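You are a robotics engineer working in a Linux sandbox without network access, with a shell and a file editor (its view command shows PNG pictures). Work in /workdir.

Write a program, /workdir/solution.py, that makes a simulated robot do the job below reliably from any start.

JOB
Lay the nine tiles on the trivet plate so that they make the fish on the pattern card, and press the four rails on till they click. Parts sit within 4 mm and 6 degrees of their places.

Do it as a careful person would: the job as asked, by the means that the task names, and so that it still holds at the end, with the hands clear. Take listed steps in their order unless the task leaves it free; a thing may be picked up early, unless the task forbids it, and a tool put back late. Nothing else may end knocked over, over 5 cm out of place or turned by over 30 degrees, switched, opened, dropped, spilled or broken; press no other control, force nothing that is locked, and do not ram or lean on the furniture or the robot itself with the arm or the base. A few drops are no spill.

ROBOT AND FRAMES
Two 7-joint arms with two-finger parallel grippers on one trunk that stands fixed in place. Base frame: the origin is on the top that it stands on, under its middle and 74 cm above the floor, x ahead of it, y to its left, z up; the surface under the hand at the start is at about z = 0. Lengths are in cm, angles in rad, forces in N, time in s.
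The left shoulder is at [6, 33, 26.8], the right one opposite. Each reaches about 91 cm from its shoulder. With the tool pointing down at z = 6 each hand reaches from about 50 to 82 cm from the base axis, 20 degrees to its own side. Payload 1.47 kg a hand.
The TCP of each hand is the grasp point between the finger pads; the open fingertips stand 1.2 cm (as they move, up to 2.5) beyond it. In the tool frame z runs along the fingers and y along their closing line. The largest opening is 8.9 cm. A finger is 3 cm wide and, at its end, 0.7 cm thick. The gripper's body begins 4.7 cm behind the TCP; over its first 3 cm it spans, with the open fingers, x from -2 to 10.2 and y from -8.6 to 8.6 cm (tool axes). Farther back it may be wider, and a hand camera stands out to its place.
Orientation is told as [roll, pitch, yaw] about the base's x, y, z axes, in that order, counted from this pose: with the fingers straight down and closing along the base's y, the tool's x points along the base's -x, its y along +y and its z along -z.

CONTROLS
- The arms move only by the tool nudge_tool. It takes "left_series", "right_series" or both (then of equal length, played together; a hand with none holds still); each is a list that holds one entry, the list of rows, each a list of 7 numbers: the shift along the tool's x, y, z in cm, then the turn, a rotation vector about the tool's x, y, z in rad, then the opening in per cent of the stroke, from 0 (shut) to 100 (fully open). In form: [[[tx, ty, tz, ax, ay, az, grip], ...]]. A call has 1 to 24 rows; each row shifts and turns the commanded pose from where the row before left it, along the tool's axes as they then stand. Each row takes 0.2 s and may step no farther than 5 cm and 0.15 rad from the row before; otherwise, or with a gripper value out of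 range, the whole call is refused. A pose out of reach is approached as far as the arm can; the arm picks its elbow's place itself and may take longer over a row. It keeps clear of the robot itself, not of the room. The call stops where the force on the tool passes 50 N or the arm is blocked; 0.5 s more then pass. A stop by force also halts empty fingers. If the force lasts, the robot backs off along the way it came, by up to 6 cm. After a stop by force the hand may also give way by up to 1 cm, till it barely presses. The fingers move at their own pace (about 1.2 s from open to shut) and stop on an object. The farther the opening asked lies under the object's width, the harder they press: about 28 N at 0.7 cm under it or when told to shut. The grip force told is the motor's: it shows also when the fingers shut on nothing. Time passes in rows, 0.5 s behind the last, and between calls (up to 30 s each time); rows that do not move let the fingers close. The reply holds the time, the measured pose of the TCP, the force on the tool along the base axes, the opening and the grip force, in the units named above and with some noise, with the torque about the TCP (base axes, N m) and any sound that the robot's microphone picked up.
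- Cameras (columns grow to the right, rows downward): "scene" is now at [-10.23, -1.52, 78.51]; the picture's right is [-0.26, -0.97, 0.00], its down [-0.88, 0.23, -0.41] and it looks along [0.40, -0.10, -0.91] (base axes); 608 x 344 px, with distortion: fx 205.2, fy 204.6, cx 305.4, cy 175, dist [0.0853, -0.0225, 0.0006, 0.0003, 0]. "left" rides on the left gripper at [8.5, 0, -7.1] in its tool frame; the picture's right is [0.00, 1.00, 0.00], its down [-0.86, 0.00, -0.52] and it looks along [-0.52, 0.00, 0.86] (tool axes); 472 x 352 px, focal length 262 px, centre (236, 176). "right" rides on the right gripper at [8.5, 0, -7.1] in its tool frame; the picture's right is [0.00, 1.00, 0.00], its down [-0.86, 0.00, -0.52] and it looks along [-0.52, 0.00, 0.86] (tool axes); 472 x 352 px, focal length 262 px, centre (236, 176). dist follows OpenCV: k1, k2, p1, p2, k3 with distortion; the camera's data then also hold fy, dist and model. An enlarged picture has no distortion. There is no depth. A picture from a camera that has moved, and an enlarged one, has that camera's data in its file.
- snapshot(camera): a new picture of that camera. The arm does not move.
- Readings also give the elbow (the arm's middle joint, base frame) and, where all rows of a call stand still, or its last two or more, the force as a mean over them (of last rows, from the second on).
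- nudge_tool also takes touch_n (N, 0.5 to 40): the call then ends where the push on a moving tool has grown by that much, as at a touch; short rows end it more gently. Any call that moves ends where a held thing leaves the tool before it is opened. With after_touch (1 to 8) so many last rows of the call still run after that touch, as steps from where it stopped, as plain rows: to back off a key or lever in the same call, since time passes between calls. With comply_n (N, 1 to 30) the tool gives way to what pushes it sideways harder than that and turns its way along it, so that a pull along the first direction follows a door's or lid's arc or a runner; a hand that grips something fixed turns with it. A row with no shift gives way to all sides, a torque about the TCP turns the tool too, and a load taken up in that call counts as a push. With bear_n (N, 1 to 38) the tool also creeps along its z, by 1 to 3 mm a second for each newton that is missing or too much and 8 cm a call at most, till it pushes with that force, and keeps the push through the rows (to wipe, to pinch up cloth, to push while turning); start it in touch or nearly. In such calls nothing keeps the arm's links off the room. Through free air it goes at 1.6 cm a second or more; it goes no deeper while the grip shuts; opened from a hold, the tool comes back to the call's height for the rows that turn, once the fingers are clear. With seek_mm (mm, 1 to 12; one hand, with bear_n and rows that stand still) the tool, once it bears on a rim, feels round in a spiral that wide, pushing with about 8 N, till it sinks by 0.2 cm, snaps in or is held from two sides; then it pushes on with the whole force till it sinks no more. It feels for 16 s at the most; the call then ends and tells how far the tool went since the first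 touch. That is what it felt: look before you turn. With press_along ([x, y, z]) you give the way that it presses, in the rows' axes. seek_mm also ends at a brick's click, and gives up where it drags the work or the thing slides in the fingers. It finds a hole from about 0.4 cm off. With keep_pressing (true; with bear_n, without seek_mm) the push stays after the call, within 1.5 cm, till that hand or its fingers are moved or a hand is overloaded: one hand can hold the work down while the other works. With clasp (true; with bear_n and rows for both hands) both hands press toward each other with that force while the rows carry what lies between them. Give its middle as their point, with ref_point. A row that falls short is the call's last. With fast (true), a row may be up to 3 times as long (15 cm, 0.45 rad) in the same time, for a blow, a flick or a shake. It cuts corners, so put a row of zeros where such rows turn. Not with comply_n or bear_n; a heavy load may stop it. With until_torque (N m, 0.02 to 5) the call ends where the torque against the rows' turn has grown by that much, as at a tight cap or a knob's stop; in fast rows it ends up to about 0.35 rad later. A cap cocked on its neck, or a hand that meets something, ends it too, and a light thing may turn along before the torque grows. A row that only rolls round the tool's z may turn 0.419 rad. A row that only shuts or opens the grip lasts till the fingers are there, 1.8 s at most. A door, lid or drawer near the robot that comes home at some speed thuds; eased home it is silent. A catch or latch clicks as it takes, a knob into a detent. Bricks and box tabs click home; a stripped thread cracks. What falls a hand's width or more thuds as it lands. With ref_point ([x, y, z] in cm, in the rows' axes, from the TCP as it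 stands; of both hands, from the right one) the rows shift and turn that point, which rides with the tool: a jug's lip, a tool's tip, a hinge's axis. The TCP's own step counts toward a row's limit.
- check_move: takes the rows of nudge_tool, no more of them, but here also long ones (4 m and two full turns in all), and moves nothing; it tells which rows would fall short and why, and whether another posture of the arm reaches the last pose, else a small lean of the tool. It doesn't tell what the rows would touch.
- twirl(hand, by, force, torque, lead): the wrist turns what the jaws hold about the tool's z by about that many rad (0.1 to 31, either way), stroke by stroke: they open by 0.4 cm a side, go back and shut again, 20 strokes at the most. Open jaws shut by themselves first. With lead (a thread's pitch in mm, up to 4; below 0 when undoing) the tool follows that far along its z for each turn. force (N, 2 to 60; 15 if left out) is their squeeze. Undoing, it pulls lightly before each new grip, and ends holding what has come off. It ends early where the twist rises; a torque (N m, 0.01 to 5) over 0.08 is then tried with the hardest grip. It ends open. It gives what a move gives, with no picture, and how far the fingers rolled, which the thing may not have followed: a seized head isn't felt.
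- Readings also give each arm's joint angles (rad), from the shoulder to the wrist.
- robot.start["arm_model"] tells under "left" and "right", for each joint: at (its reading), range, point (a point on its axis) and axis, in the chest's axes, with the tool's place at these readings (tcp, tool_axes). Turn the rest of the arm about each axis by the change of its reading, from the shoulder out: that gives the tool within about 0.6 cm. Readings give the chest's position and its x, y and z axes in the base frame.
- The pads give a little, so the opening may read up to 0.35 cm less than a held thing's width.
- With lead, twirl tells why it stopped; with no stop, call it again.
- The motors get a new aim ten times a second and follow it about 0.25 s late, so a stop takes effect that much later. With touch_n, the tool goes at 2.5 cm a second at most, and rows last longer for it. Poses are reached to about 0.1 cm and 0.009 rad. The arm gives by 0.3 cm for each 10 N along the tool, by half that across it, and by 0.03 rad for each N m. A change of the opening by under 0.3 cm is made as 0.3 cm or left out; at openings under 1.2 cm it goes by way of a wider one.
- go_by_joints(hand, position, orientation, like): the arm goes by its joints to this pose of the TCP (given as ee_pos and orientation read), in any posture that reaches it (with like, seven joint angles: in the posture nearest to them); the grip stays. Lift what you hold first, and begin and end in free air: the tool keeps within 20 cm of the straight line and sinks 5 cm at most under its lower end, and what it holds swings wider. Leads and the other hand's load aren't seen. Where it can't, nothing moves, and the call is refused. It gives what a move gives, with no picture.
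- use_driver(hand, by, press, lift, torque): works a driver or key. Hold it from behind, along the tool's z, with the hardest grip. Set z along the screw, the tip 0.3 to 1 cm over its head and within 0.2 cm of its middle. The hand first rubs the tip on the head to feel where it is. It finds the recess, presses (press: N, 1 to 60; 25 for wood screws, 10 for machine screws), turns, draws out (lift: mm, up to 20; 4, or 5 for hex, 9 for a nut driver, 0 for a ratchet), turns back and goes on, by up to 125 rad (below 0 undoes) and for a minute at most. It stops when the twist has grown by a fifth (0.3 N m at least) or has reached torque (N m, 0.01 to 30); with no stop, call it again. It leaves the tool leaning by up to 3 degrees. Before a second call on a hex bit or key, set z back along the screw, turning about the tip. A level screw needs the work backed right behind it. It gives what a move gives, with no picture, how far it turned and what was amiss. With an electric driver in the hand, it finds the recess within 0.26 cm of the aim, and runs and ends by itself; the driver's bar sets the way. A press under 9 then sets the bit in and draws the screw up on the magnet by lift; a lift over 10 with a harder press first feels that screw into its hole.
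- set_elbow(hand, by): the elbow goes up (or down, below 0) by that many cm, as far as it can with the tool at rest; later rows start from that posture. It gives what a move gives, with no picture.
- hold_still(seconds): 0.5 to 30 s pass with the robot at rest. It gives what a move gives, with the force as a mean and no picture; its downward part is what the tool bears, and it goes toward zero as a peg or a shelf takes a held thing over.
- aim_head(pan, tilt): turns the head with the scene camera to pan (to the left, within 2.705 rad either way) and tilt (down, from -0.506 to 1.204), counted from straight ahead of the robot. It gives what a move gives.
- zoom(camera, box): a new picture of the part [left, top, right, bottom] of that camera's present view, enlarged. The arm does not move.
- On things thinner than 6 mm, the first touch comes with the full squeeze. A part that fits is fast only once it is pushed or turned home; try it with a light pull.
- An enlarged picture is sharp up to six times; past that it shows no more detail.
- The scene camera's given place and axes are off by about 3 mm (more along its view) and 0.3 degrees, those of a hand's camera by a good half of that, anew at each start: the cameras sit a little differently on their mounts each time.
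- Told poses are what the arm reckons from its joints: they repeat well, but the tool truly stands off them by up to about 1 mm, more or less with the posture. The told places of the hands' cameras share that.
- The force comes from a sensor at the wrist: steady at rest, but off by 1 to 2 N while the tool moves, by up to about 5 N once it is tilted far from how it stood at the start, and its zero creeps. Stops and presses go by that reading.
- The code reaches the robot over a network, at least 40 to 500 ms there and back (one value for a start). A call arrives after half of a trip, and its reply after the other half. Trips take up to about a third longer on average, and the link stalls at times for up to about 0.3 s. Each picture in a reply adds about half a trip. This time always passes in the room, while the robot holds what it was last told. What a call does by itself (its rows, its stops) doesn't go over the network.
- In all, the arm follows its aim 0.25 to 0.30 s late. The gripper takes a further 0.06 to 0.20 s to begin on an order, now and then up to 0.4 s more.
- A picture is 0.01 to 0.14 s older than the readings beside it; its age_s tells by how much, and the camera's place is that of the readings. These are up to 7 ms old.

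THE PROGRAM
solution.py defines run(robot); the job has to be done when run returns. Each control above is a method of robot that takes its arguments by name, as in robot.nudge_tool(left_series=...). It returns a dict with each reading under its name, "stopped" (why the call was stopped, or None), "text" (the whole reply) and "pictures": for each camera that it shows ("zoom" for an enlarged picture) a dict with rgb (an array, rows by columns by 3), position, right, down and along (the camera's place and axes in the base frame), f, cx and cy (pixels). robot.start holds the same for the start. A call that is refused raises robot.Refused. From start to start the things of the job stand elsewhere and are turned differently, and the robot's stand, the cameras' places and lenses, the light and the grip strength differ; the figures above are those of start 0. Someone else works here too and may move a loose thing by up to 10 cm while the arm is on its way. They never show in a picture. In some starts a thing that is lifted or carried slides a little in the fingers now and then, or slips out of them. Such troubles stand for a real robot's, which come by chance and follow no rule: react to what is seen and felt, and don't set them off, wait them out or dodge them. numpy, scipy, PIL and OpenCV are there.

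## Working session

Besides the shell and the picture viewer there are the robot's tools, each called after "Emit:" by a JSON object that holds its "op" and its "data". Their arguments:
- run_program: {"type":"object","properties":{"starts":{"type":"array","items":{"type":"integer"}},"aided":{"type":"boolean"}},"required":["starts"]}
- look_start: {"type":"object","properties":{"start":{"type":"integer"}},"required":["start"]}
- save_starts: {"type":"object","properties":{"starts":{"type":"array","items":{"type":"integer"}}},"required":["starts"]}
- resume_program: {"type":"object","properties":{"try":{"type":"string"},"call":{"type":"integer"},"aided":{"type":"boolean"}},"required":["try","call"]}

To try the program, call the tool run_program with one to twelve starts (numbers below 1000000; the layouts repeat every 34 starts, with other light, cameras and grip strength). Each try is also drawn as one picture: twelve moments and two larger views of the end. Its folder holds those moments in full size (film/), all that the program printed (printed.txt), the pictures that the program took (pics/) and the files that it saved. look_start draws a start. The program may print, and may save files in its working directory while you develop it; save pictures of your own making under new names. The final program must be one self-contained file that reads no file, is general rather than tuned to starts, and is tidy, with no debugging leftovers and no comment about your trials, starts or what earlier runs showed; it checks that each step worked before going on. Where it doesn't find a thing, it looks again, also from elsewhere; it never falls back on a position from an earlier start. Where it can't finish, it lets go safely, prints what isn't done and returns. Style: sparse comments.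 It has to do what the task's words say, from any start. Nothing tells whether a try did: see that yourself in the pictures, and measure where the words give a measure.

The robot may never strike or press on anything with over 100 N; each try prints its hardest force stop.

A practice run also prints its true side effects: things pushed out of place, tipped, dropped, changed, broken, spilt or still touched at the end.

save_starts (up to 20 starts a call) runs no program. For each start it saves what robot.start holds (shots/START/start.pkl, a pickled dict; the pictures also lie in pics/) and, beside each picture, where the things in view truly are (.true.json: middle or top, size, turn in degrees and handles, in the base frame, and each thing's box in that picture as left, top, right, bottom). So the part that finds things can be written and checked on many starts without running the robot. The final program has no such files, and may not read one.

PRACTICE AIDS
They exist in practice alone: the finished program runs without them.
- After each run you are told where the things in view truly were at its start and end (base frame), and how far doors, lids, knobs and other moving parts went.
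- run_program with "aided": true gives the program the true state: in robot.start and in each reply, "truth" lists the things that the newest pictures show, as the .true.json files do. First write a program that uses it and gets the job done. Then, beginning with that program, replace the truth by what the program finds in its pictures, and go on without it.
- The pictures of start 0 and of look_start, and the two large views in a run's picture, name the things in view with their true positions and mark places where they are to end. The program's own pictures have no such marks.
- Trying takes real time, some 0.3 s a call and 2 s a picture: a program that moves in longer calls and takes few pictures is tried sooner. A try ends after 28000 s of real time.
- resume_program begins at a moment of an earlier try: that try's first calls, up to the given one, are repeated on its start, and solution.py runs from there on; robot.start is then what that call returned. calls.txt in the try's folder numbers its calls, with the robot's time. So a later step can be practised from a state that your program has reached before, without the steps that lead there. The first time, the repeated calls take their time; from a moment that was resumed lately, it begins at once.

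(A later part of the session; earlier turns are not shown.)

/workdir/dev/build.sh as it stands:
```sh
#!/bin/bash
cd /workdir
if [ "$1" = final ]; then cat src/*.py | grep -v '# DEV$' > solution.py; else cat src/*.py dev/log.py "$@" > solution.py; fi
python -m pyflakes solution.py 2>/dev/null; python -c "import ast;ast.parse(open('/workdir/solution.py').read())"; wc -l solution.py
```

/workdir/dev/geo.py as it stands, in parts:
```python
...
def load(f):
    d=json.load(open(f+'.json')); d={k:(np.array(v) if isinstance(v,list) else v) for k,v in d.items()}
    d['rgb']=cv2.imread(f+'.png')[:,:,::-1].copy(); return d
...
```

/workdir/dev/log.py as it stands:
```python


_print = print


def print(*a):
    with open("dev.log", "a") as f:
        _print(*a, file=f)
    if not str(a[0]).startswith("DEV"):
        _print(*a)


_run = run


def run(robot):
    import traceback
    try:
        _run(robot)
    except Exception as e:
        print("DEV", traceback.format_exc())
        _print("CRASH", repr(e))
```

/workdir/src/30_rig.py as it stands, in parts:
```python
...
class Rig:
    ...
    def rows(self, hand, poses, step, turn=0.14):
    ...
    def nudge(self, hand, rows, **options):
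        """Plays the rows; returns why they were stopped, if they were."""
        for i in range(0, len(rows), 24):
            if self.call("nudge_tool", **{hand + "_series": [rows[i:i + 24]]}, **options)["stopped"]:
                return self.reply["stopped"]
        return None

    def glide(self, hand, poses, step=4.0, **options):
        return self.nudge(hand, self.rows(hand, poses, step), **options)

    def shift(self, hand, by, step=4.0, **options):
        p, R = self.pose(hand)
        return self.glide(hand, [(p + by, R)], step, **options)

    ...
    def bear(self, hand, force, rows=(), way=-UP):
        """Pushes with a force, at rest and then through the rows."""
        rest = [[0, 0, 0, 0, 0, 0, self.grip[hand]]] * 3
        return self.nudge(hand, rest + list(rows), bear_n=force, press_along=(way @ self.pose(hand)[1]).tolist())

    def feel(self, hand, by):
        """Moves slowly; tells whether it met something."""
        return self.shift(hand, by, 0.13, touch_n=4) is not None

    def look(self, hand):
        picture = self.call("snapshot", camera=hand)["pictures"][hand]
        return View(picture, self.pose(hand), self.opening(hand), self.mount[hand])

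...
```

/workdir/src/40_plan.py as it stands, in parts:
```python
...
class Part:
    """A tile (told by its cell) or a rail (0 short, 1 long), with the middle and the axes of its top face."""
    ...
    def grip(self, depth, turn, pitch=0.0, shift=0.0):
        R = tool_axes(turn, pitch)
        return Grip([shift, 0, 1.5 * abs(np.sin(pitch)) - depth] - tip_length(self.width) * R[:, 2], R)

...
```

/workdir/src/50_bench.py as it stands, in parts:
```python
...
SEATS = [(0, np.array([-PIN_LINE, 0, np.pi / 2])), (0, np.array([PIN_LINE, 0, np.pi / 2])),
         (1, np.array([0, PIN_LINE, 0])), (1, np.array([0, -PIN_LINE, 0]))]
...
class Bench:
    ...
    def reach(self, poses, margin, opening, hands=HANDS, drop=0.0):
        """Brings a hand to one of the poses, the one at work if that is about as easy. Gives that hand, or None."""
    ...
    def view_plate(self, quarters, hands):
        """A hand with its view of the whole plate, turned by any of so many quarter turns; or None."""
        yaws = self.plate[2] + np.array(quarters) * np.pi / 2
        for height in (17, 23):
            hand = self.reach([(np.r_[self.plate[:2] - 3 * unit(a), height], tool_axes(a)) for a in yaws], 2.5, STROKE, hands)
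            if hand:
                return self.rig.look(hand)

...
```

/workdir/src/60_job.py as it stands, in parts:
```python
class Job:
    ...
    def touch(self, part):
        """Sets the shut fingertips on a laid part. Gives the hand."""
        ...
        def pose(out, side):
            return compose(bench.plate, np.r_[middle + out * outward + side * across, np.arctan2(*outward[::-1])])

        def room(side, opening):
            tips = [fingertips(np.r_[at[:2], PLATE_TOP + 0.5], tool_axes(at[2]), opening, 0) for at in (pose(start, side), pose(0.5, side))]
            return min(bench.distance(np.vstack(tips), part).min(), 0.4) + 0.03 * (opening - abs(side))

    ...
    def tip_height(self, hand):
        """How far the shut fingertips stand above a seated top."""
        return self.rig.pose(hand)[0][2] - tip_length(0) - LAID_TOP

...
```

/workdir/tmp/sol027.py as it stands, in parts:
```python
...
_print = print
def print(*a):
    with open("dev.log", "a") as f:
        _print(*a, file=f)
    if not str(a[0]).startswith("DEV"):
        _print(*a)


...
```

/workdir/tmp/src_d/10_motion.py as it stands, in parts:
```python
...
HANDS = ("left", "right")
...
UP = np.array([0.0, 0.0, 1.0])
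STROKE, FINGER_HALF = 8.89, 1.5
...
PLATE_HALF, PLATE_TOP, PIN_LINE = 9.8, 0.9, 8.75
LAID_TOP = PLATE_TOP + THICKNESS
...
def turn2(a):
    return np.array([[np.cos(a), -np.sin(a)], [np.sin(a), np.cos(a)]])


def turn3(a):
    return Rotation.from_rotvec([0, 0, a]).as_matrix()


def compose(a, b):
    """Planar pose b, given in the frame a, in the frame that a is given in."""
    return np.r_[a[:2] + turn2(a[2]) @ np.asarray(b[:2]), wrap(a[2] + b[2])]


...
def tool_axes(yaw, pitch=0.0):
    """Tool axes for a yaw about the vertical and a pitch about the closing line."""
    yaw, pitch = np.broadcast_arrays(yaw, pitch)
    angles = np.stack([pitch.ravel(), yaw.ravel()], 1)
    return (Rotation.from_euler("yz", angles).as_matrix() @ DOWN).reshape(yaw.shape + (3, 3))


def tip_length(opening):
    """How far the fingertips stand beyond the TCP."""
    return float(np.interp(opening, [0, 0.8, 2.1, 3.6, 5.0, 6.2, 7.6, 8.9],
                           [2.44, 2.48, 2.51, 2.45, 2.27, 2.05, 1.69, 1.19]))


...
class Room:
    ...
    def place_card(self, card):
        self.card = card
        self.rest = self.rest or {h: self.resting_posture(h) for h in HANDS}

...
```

View /workdir/tmp/m49.png

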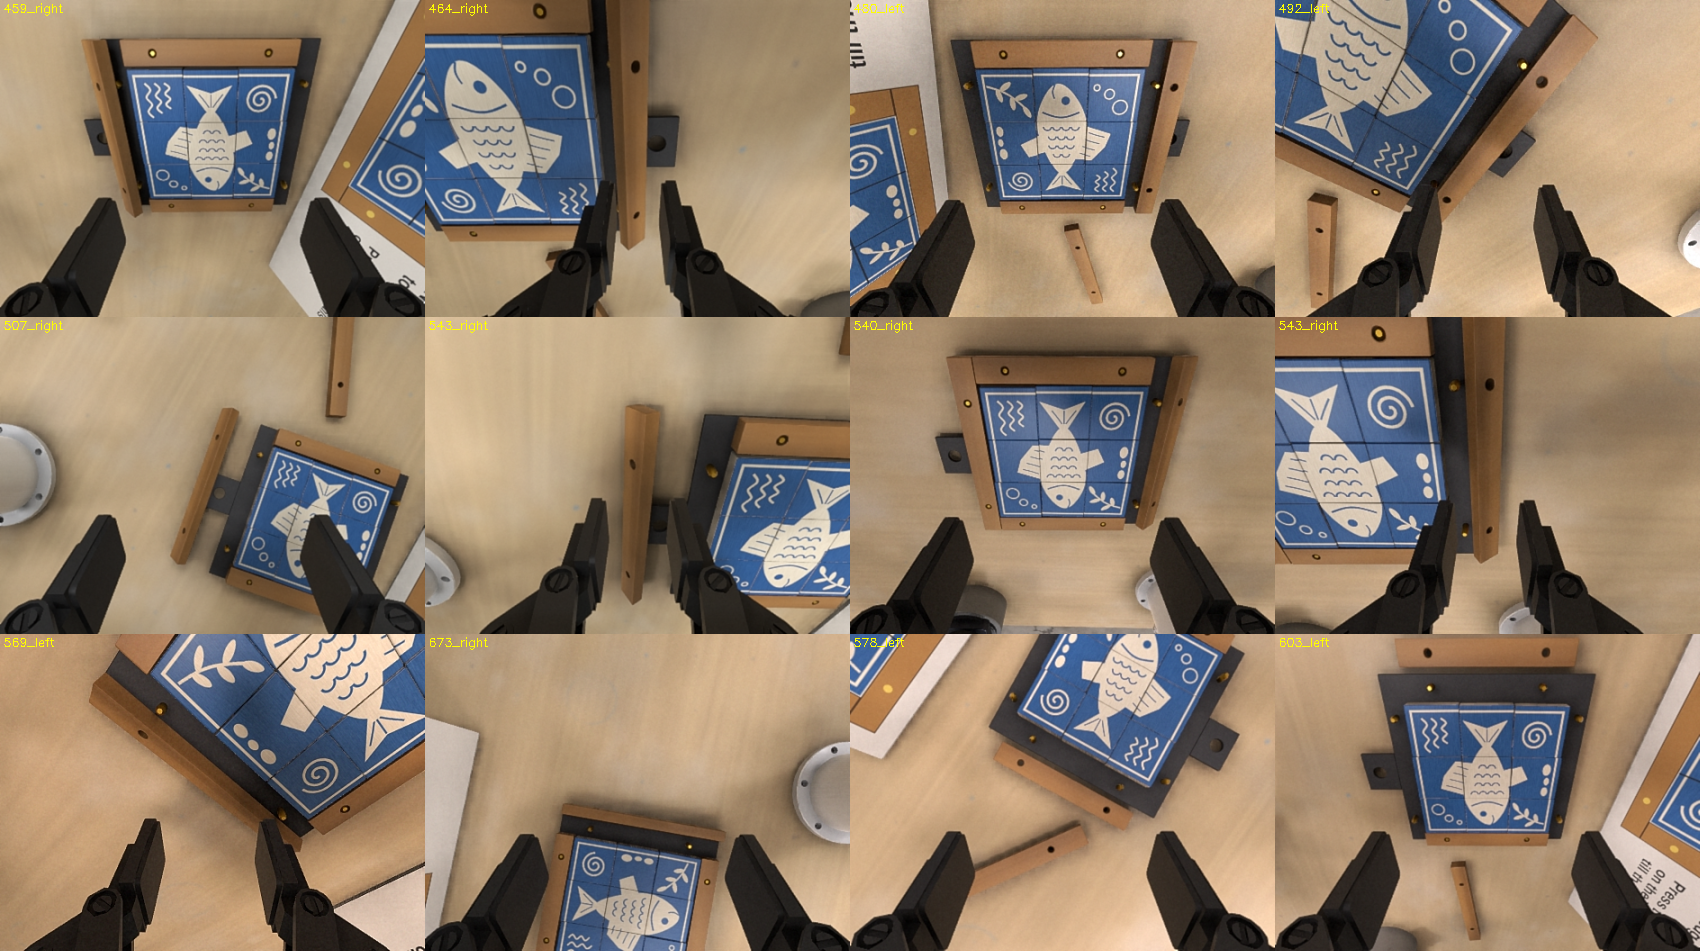

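```bash
cd /workdir
grep -n "" runs/049_start84/calls.txt | sed -n 786,806p | cut -c1-120; grep mount runs/049_start84/dev.log; ls shots; cat > dev/lifttest.py <<'EOF'


def _run(robot):
    import pickle
    if "arm_model" not in robot.start:
        robot.start["arm_model"] = pickle.load(open("/workdir/shots/84/start.pkl", "rb"))["arm_model"]
    job = Job(robot)
    rig, bench = job.rig, job.bench
    bench.room.place_card(np.array([65.3, 17.3, np.radians(-89)]))
    bench.plate, bench.plate_known = np.array([37.12, 24.22, np.radians(-93.2)]), True
    bench.working, bench.calibrated = {"right"}, {"right"}
    rig.grip["right"] = 0
    seat = SEATS[3][1]
    q = compose(bench.plate, seat)
    part = Part(np.r_[q[:2], LAID_TOP], turn3(q[2]), rail=1)
    part.seat = seat
    bench.parts.append(part)
    outward = np.r_[turn2(bench.plate[2]) @ part.seat[:2] / PIN_LINE, 0]
    along = np.cross(UP, outward)
    for force, opening, lean, low, pull, step, off in TRIALS:
        if pull:
            hand = job.touch(part)
            rig.bear(hand, 8, rig.rows(hand, [(rig.pose(hand)[0] + 0.3 * outward, rig.pose(hand)[1])], 0.1))
            rig.shift(hand, 3 * UP)
        corner = np.r_[bench.plate[:2], low] + (PLATE_HALF + 0.5) * outward + off * along
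        def tool(R, rise):
            return corner + rise * UP - R @ (-FINGER_HALF * np.sign(R[:, 0] @ outward), 0, tip_length(opening)), R
        upright = tool_axes(np.arctan2(outward[1], outward[0]) + np.array([0, np.pi]))
        hand = bench.reach([tool(R, 4.5) for R in Rotation.from_rotvec(lean * along).as_matrix() @ upright], 0.7, opening, ["right"], drop=4.5)
        R = rig.pose(hand)[1]
        begin = tool(R, 0)[0]
        rig.glide(hand, [tool(R, 1.4)])
        rig.feel(hand, -1.4 * UP)
        def show(s):
            _print(s, ((rig.pose(hand)[0] - begin) @ np.array([outward, UP]).T).round(2), (np.array(rig.state[hand + "_contact_force"]) @ np.array([outward, UP]).T).round(1), (rig.reply["stopped"] or "")[:20], end=" | ")
        show("down")
        rig.bear(hand, force, way=-outward)
        rig.bear(hand, force, way=-outward)
        show("bear")
        for rise in (0.6, 0.7, 0.7, 0.5):
            rig.nudge(hand, rig.rows(hand, [(rig.pose(hand)[0] + rise * UP, R)], step), bear_n=force, press_along=(-outward @ R).tolist())
            show("up")
            rig.look(hand)
        rig.shift(hand, 0.5 * outward + 0.2 * UP)
        rig.shift(hand, 4 * UP)
        hand = job.touch(part)
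        _print("\n", force, opening, lean, low, pull, "height", round(job.tip_height(hand), 2))
        high = abs(job.tip_height(hand)) > 0.4
        rig.shift(hand, 3 * UP)
        if high:
            break
    bench.view_plate(range(4), HANDS)


TRIALS = [(5, 0, 0.2, 0.72, 1, 0.15, 0), (5, 0, 0.3, 1.03, 1, 0.15, 0), (3, 0, 0.2, 0.72, 1, 0.15, 0), (9, 0, 0.2, 0.72, 1, 0.3, 0), (6, 0, 0.2, 0.72, 1, 0.15, 5)]
EOF
dev/build.sh dev/lifttest.py
```

```text
786:786 1595.2 s nudge_tool
787:787 1597.2 s nudge_tool
788:788 1598.7 s nudge_tool
789:789 1600.1 s nudge_tool
790:790 1602.4 s nudge_tool
791:791 1605.0 s go_by_joints
792:792 1605.4 s snapshot
793:793 1609.8 s nudge_tool
794:794 1613.2 s go_by_joints
795:795 1614.5 s nudge_tool
796:796 1617.7 s nudge_tool
797:797 1619.2 s nudge_tool
798:798 1623.5 s nudge_tool
799:799 1624.8 s nudge_tool
800:800 1626.2 s nudge_tool
801:801 1628.5 s nudge_tool
802:802 1630.2 s go_by_joints
803:803 1630.6 s snapshot
804:804 1634.5 s nudge_tool
805:805 1638.3 s go_by_joints
806:806 1638.7 s snapshot
DEV mount right 4 [ 0.0651 -0.1412  0.0425  0.0021 -0.0018  0.0007] [37.016 24.131 -1.623]
DEV mount left 4 [ 0.0077  0.007   0.2033  0.0007 -0.0024 -0.    ] [37.155 24.157 -1.625]
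0
1
10
11
111
112
113
12
13
14
15
16
17
18
19
2
20
21
22
23
24
25
26
27
28
29
3
30
31
32
33
4
5
6
7
77
8
9
2315 solution.py
```

Emit:
{"op": "save_starts", "data": {"starts": [84]}}

```text
shots/84: start.pkl, pics/000_scene.true.json, pics/000_right.true.json, pics/000_left.true.json
```

```bash
cd /workdir && sed -i 's/np.array(\[37.12, 24.22, np.radians(-93.2)\])/np.array([37.05, 24.18, -1.623])/' dev/lifttest.py && dev/build.sh dev/lifttest.py
```

```text
2315 solution.py
```

Emit:
{"op": "resume_program", "data": {"try": "049_start84", "call": 791}}

```text
start 84: the program ran to its end; ended at 1837 s after 134 calls; force stops 0; side effects: none; picture: runs/051_start84/film.png
truly, at the start (base frame, cm): trivet plate middle [38.9, 24.0, 1.0], turned -93.0 degrees; sgraffito tile middle [28.6, -15.1, 0.6], turned 89.0 degrees; sgraffito tile middle [16.7, 23.8, 0.6], turned -125.0 degrees; sgraffito tile middle [56.1, -9.7, 0.6], turned -23.0 degrees; sgraffito tile middle [21.3, 31.7, 0.6], turned 101.0 degrees; sgraffito tile middle [30.3, -2.9, 0.6], turned -108.0 degrees; sgraffito tile middle [18.1, 3.9, 0.6], turned -38.0 degrees; sgraffito tile middle [32.2, 49.1, 0.6], turned -84.0 degrees; long rail middle [39.2, 49.0, 0.6], turned 82.0 degrees; short rail middle [48.0, 48.0, 0.6], turned 155.0 degrees; long rail middle [40.2, -9.9, 0.6], turned -72.0 degrees; short rail middle [49.6, -0.4, 0.6], turned 3.0 degrees; pattern card middle [65.3, 17.3, 13.3], turned -89.0 degrees
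truly, at the end (base frame, cm): trivet plate middle [39.0, 24.1, 1.0], turned -93.0 degrees; sgraffito tile middle [42.6, 29.2, 1.5], turned -93.0 degrees; sgraffito tile middle [42.3, 24.1, 1.5], turned -94.0 degrees; sgraffito tile middle [42.0, 19.1, 1.5], turned -93.0 degrees; sgraffito tile middle [37.6, 29.4, 1.5], turned -93.0 degrees; sgraffito tile middle [37.3, 24.3, 1.5], turned -94.0 degrees; sgraffito tile middle [37.0, 19.3, 1.5], turned -93.0 degrees; sgraffito tile middle [32.6, 29.6, 1.5], turned -93.0 degrees; sgraffito tile middle [32.2, 24.6, 1.5], turned -93.0 degrees; sgraffito tile middle [32.0, 19.6, 1.5], turned -93.0 degrees; long rail middle [45.9, 23.8, 1.5], turned 87.0 degrees; short rail middle [37.6, 33.0, 1.5], turned 88.0 degrees; long rail middle [28.4, 24.7, 1.5], turned -93.0 degrees; short rail middle [36.7, 15.5, 1.5], turned -93.0 degrees; pattern card middle [65.3, 17.3, 13.3], turned -89.0 degrees
down [-0.09  0.08] [1.6 0.2]  | bear [-0.54  0.13] [3.5 0.7]  | up [-0.53  0.62] [ 5.6 -1.4]  | up [-0.59  1.39] [ 4.3 -1.1]  | up [-0.82  2.14] [1.9 0.2]  | up [-1.24  2.66] [1.9 0.1]  | 
 5 0 0.2 0.72 1 height -0.03
down [0.07 0.08] [ 1.8 -0.1]  | bear [-0.51  0.05] [1.9 0. ]  | up [-0.57  0.5 ] [ 5.7 -2. ]  | up [-0.92  1.31] [ 1.7 -0.5]  | up [-1.24  2.04] [ 2.  -0.3]  | up [-1.66  2.49] [ 1.9 -0.1]  | 
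 5 0 0.3 1.03 1 height -0.01
down [-0.   0.1] [1.9 0.2]  | bear [-0.2  0.1] [2.2 0. ]  | up [-0.34  0.71] [ 1.9 -0.3]  | up [-0.51  1.43] [ 1.8 -0.2]  | up [-0.74  2.13] [ 2.  -0.2]  | up [-0.82  2.57] [ 1.9 -0.1]  | 
 3 0 0.2 0.72 1 height -0.02
down [0.1  0.03] [1.9 0.2]  | bear [-0.55  0.09] [8.3 0.7]  | up [-0.63  0.44] [ 7.5 -2.6]  | up [-0.58  1.02] [ 9.4 -2.5]  | up [-1.16  2.07] [ 2.5 -0.1]  | up [-1.7  2.6] [2.2 0.1]  | 
 9 0 0.2 0.72 1 height -0.03
down [ 0.06 -0.01] [ 1.8 -0.2]  | bear [-0.58  0.  ] [3.9 0.5]  | up [-0.61  0.43] [ 6.2 -0.4]  | up [-0.62  1.21] [ 5.9 -2.1]  | up [-0.92  2.1 ] [ 1.7 -0.3]  | up [-1.38  2.55] [ 1.9 -0.1]  | 
 6 0 0.2 0.72 1 height -0.02
```

```bash
cd /workdir && python - <<'EOF'
import glob,cv2,numpy as np
fs=sorted(glob.glob('runs/051_start84/pics/*_right.png'),key=lambda f:int(f.split('/')[-1].split('_')[0]))
print(len(fs))
ims=[cv2.imread(f)[170:352] for f in fs[:20]]
rows=[np.hstack(ims[i:i+4]) for i in range(0,20,4)]
cv2.imwrite('tmp/m51.png',cv2.resize(np.vstack(rows),None,fx=.9,fy=.9))
EOF
```

```text
21
```

View /workdir/tmp/m51.png

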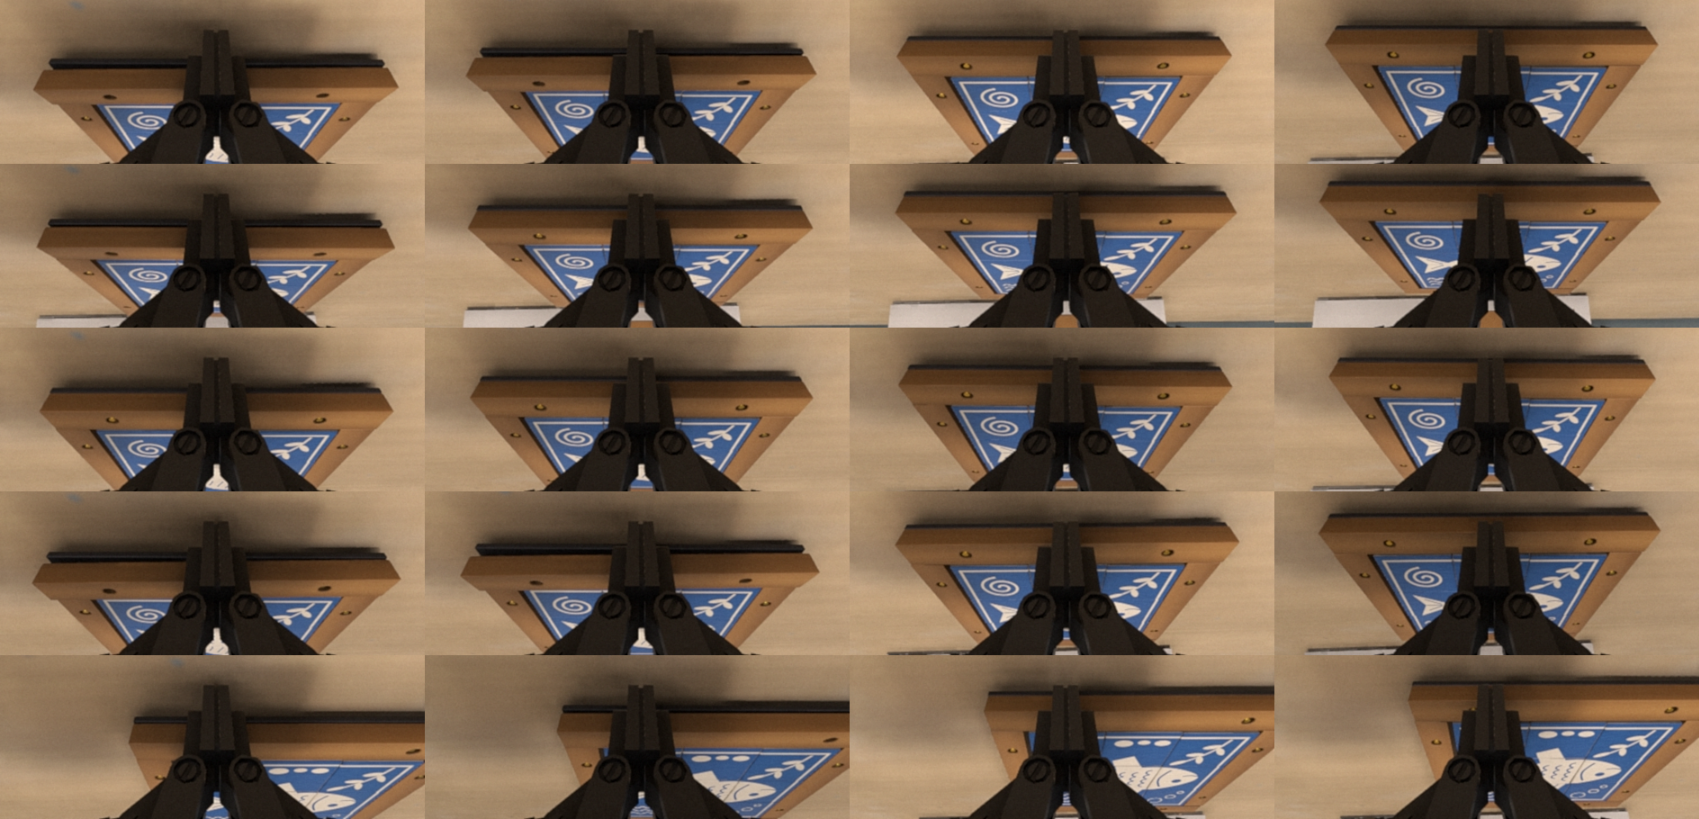

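```bash
cd /workdir && python - <<'EOF'
s=open('dev/lifttest.py').read()
i=s.index("    for force, opening")
s=s[:i]+'''    for force, opening, lean, low, rise, swing in TRIALS:
        half = opening / 2 + 0.3
        corner = np.r_[bench.plate[:2], low] + (PLATE_HALF + 0.7) * outward + half * along
        def tip(R):
            return R @ (-FINGER_HALF * np.sign(R[:, 0] @ outward), half * np.sign(R[:, 1] @ along), tip_length(opening))
        def turned(v, R):
            return Rotation.from_rotvec(v).as_matrix() @ R
        upright = tool_axes(np.arctan2(outward[1], outward[0]) - 0.05 + np.array([0, np.pi]))
        hand = bench.reach([(corner - tip(R) + 4.5 * UP, R) for R in turned(lean * along, upright)], 0.7, opening, ["right"], drop=4.5)
        R = rig.pose(hand)[1]
        rig.glide(hand, [(corner - tip(R) + 1.4 * UP, R)])
        rig.feel(hand, -1.4 * UP)
        force += np.array(rig.state[hand + "_contact_force"]) @ outward
        def show(s):
            p, R = rig.pose(hand)
            _print(s, ((p + tip(R) - corner) @ np.array([outward, UP]).T).round(2), (np.array(rig.state[hand + "_contact_force"]) @ np.array([outward, UP]).T).round(1), (rig.reply["stopped"] or "")[:20], end=" | ")
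        show("down")
        rig.bear(hand, force, way=-outward)
        show("bear")
        for turn, by in ((-rise / (2 * half) * outward, 0 * UP), (swing * UP, -swing * 2 * half * outward), (0 * UP, 0.8 * UP), (0 * UP, 0.8 * UP)):
            p, R = rig.pose(hand)
            goal = turned(turn, R)
            rig.nudge(hand, rig.rows(hand, [(p + tip(R) + by - tip(goal), goal)], 0.12, 0.025), bear_n=force, press_along=(-outward @ R).tolist())
            show("step")
            rig.look(hand)
        rig.shift(hand, 0.5 * outward + 0.2 * UP)
        rig.shift(hand, 4 * UP)
        rig.look(hand)
        hand = job.touch(part)
        _print("\\n", force, opening, lean, low, "height", round(job.tip_height(hand), 2))
        high = abs(job.tip_height(hand)) > 0.4
        rig.shift(hand, 3 * UP)
        if high:
            break
    bench.view_plate(range(4), HANDS)


TRIALS = [(5, 5, 0.27, 1.0, 1.0, 0.11), (6.5, 5, 0.27, 1.0, 0.8, 0.11), (5, 2.5, 0.27, 1.0, 1.0, 0.2)]
'''
open('dev/lifttest.py','w').write(s)
EOF
dev/build.sh dev/lifttest.py
```

```text
2317 solution.py
```

Emit:
{"op": "resume_program", "data": {"try": "049_start84", "call": 791}}

```text
start 84: the program ran to its end; ended at 1725 s after 69 calls; force stops 0; side effects: none; picture: runs/052_start84/film.png
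truly, at the start (base frame, cm): trivet plate middle [38.9, 24.0, 1.0], turned -93.0 degrees; sgraffito tile middle [28.6, -15.1, 0.6], turned 89.0 degrees; sgraffito tile middle [16.7, 23.8, 0.6], turned -125.0 degrees; sgraffito tile middle [56.1, -9.7, 0.6], turned -23.0 degrees; sgraffito tile middle [21.3, 31.7, 0.6], turned 101.0 degrees; sgraffito tile middle [30.3, -2.9, 0.6], turned -108.0 degrees; sgraffito tile middle [18.1, 3.9, 0.6], turned -38.0 degrees; sgraffito tile middle [32.2, 49.1, 0.6], turned -84.0 degrees; long rail middle [39.2, 49.0, 0.6], turned 82.0 degrees; short rail middle [48.0, 48.0, 0.6], turned 155.0 degrees; long rail middle [40.2, -9.9, 0.6], turned -72.0 degrees; short rail middle [49.6, -0.4, 0.6], turned 3.0 degrees; pattern card middle [65.3, 17.3, 13.3], turned -89.0 degrees
truly, at the end (base frame, cm): trivet plate middle [39.0, 24.1, 1.0], turned -93.0 degrees; sgraffito tile middle [42.6, 29.2, 1.5], turned -93.0 degrees; sgraffito tile middle [42.3, 24.1, 1.5], turned -94.0 degrees; sgraffito tile middle [42.0, 19.1, 1.5], turned -93.0 degrees; sgraffito tile middle [37.6, 29.4, 1.5], turned -93.0 degrees; sgraffito tile middle [37.3, 24.3, 1.5], turned -94.0 degrees; sgraffito tile middle [37.0, 19.3, 1.5], turned -93.0 degrees; sgraffito tile middle [32.6, 29.6, 1.5], turned -93.0 degrees; sgraffito tile middle [32.2, 24.6, 1.5], turned -93.0 degrees; sgraffito tile middle [32.0, 19.6, 1.5], turned -93.0 degrees; long rail middle [45.9, 23.8, 1.5], turned 87.0 degrees; short rail middle [37.6, 33.0, 1.5], turned 88.0 degrees; long rail middle [28.4, 24.6, 1.5], turned -93.0 degrees; short rail middle [36.7, 15.5, 1.5], turned -93.0 degrees; pattern card middle [65.3, 17.3, 13.3], turned -89.0 degrees
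down [-0.06  0.06] [1.7 0.2]  | bear [-0.52  0.07] [2.1 0.4]  | step [-0.61 -0.05] [ 7.1 -1.6]  | step [-0.79 -0.08] [9.8 0. ]  | step [-0.76  0.7 ] [ 6.5 -1.4]  | step [-1.17  1.72] [2.4 0.5]  | 
 6.713338075645477 5 0.27 1.0 height -0.02
down [ 0.03 -0.02] [1.8 0.3]  | bear [-0.52 -0.01] [2.5 0.1]  | step [-0.6  -0.22] [ 8.2 -1.8]  | step [-0.74 -0.18] [11.3 -1.4]  | step [-0.77  0.58] [ 7.8 -2.4]  | step [-1.51  1.67] [1.4 0.7]  | 
 8.31320184541304 5 0.27 1.0 height -0.03
down [-0.02 -0.  ] [ 1.9 -0.3]  | bear [-0.51  0.01] [ 2.  -0.3]  | step [-0.67 -0.09] [ 6.5 -1.2]  | step [-0.72 -0.08] [ 8.7 -1. ]  | step [-0.78  0.57] [ 6.9 -2. ]  | step [-1.12  1.59] [3.3 0.6]  | 
 6.918283611712903 2.5 0.27 1.0 height -0.02
```

```bash
cd /workdir && python - <<'EOF'
import glob,cv2,numpy as np
fs=sorted(glob.glob('runs/052_start84/pics/*_right.png'),key=lambda f:int(f.split('/')[-1].split('_')[0]))
print(len(fs))
ims=[cv2.imread(f)[150:352] for k,f in enumerate(fs[:15]) if k%5<4]
rows=[np.hstack(ims[i:i+4]) for i in range(0,12,4)]
cv2.imwrite('tmp/m51.png',cv2.resize(np.vstack(rows),None,fx=1,fy=1))
EOF
```

```text
16
```

View /workdir/tmp/m51.png

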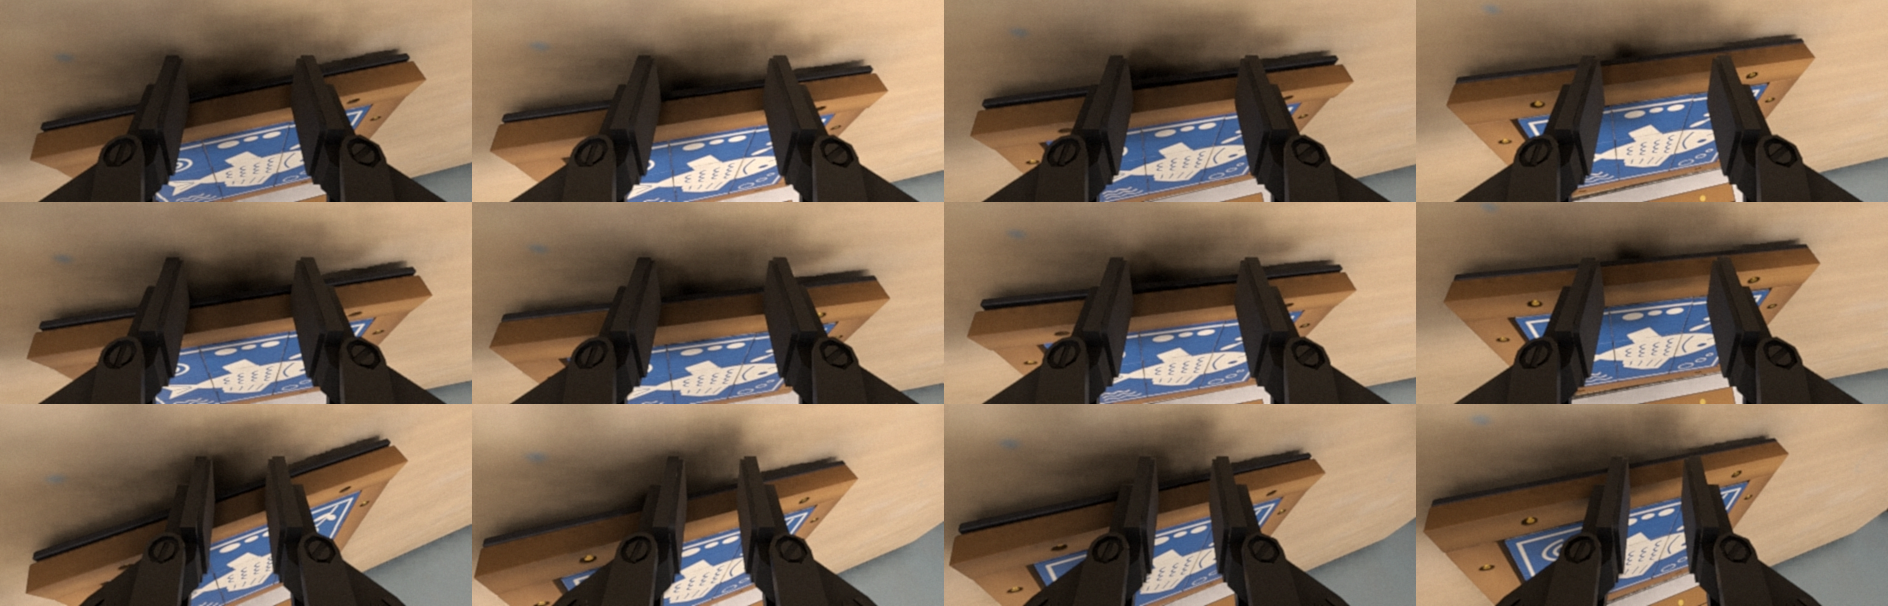

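```bash
cd /workdir && python - <<'EOF'
s=open('dev/lifttest.py').read()
s=s.replace("for force, opening, lean, low, rise, swing in TRIALS","for force, opening, lean, low, rise, swing, up in TRIALS").replace("outward, 0 * UP), (swing","outward, up * UP), (swing")
s=s[:s.index("TRIALS = [")]+"TRIALS = [(5, 5, 0.27, 1.0, 0.9, 0.11, 0.2), (4, 5, 0.27, 1.0, 0.9, 0.11, 0.3), (3, 5, 0.3, 1.05, 1.0, 0.14, 0.12)]\n"
open('dev/lifttest.py','w').write(s)
EOF
dev/build.sh dev/lifttest.py
```

```text
2317 solution.py
```

Emit:
{"op": "resume_program", "data": {"try": "049_start84", "call": 791}}

```text
start 84: the program ran to its end; ended at 1724 s after 69 calls; force stops 0; side effects: none; picture: runs/053_start84/film.png
truly, at the start (base frame, cm): trivet plate middle [38.9, 24.0, 1.0], turned -93.0 degrees; sgraffito tile middle [28.6, -15.1, 0.6], turned 89.0 degrees; sgraffito tile middle [16.7, 23.8, 0.6], turned -125.0 degrees; sgraffito tile middle [56.1, -9.7, 0.6], turned -23.0 degrees; sgraffito tile middle [21.3, 31.7, 0.6], turned 101.0 degrees; sgraffito tile middle [30.3, -2.9, 0.6], turned -108.0 degrees; sgraffito tile middle [18.1, 3.9, 0.6], turned -38.0 degrees; sgraffito tile middle [32.2, 49.1, 0.6], turned -84.0 degrees; long rail middle [39.2, 49.0, 0.6], turned 82.0 degrees; short rail middle [48.0, 48.0, 0.6], turned 155.0 degrees; long rail middle [40.2, -9.9, 0.6], turned -72.0 degrees; short rail middle [49.6, -0.4, 0.6], turned 3.0 degrees; pattern card middle [65.3, 17.3, 13.3], turned -89.0 degrees
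truly, at the end (base frame, cm): trivet plate middle [39.0, 24.1, 1.0], turned -93.0 degrees; sgraffito tile middle [42.6, 29.2, 1.5], turned -93.0 degrees; sgraffito tile middle [42.3, 24.1, 1.5], turned -94.0 degrees; sgraffito tile middle [42.0, 19.1, 1.5], turned -93.0 degrees; sgraffito tile middle [37.6, 29.4, 1.5], turned -93.0 degrees; sgraffito tile middle [37.3, 24.3, 1.5], turned -94.0 degrees; sgraffito tile middle [37.0, 19.3, 1.5], turned -93.0 degrees; sgraffito tile middle [32.6, 29.6, 1.5], turned -93.0 degrees; sgraffito tile middle [32.2, 24.6, 1.5], turned -93.0 degrees; sgraffito tile middle [32.0, 19.6, 1.5], turned -93.0 degrees; long rail middle [45.9, 23.8, 1.5], turned 87.0 degrees; short rail middle [37.6, 33.0, 1.5], turned 88.0 degrees; long rail middle [28.5, 24.7, 1.5], turned -93.0 degrees; short rail middle [36.7, 15.5, 1.5], turned -93.0 degrees; pattern card middle [65.3, 17.3, 13.3], turned -89.0 degrees
down [-0.03  0.12] [1.8 0.5]  | bear [-0.51  0.12] [1.9 0.2]  | step [-0.59  0.11] [ 6.6 -1.6]  | step [-0.82  0.09] [ 9.3 -1.1]  | step [-0.78  0.86] [ 6.9 -1.9]  | step [-1.39  1.92] [2.4 0.4]  | 
 6.797547855816141 5 0.27 1.0 height -0.04
down [0.04 0.01] [1.8 0.1]  | bear [-0.34 -0.01] [1.8 0.3]  | step [-0.55  0.15] [ 5.8 -1.3]  | step [-0.82  0.06] [ 7.8 -2.3]  | step [-0.78  0.95] [ 5.5 -1.4]  | step [-1.29  1.9 ] [2.3 0. ]  | 
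 5.81841984194534 5 0.27 1.0 height -0.02
down [0.   0.01] [ 1.9 -0.1]  | bear [-0.32  0.04] [ 1.8 -0.3]  | step [-0.8   0.25] [2.9 0.5]  | step [-0.84  0.18] [8.7 1.3]  | step [-0.82  1.  ] [ 5.2 -0.7]  | step [-1.12  1.76] [2.4 0.3]  | 
 4.9078476186483035 5 0.3 1.05 height -0.02
```

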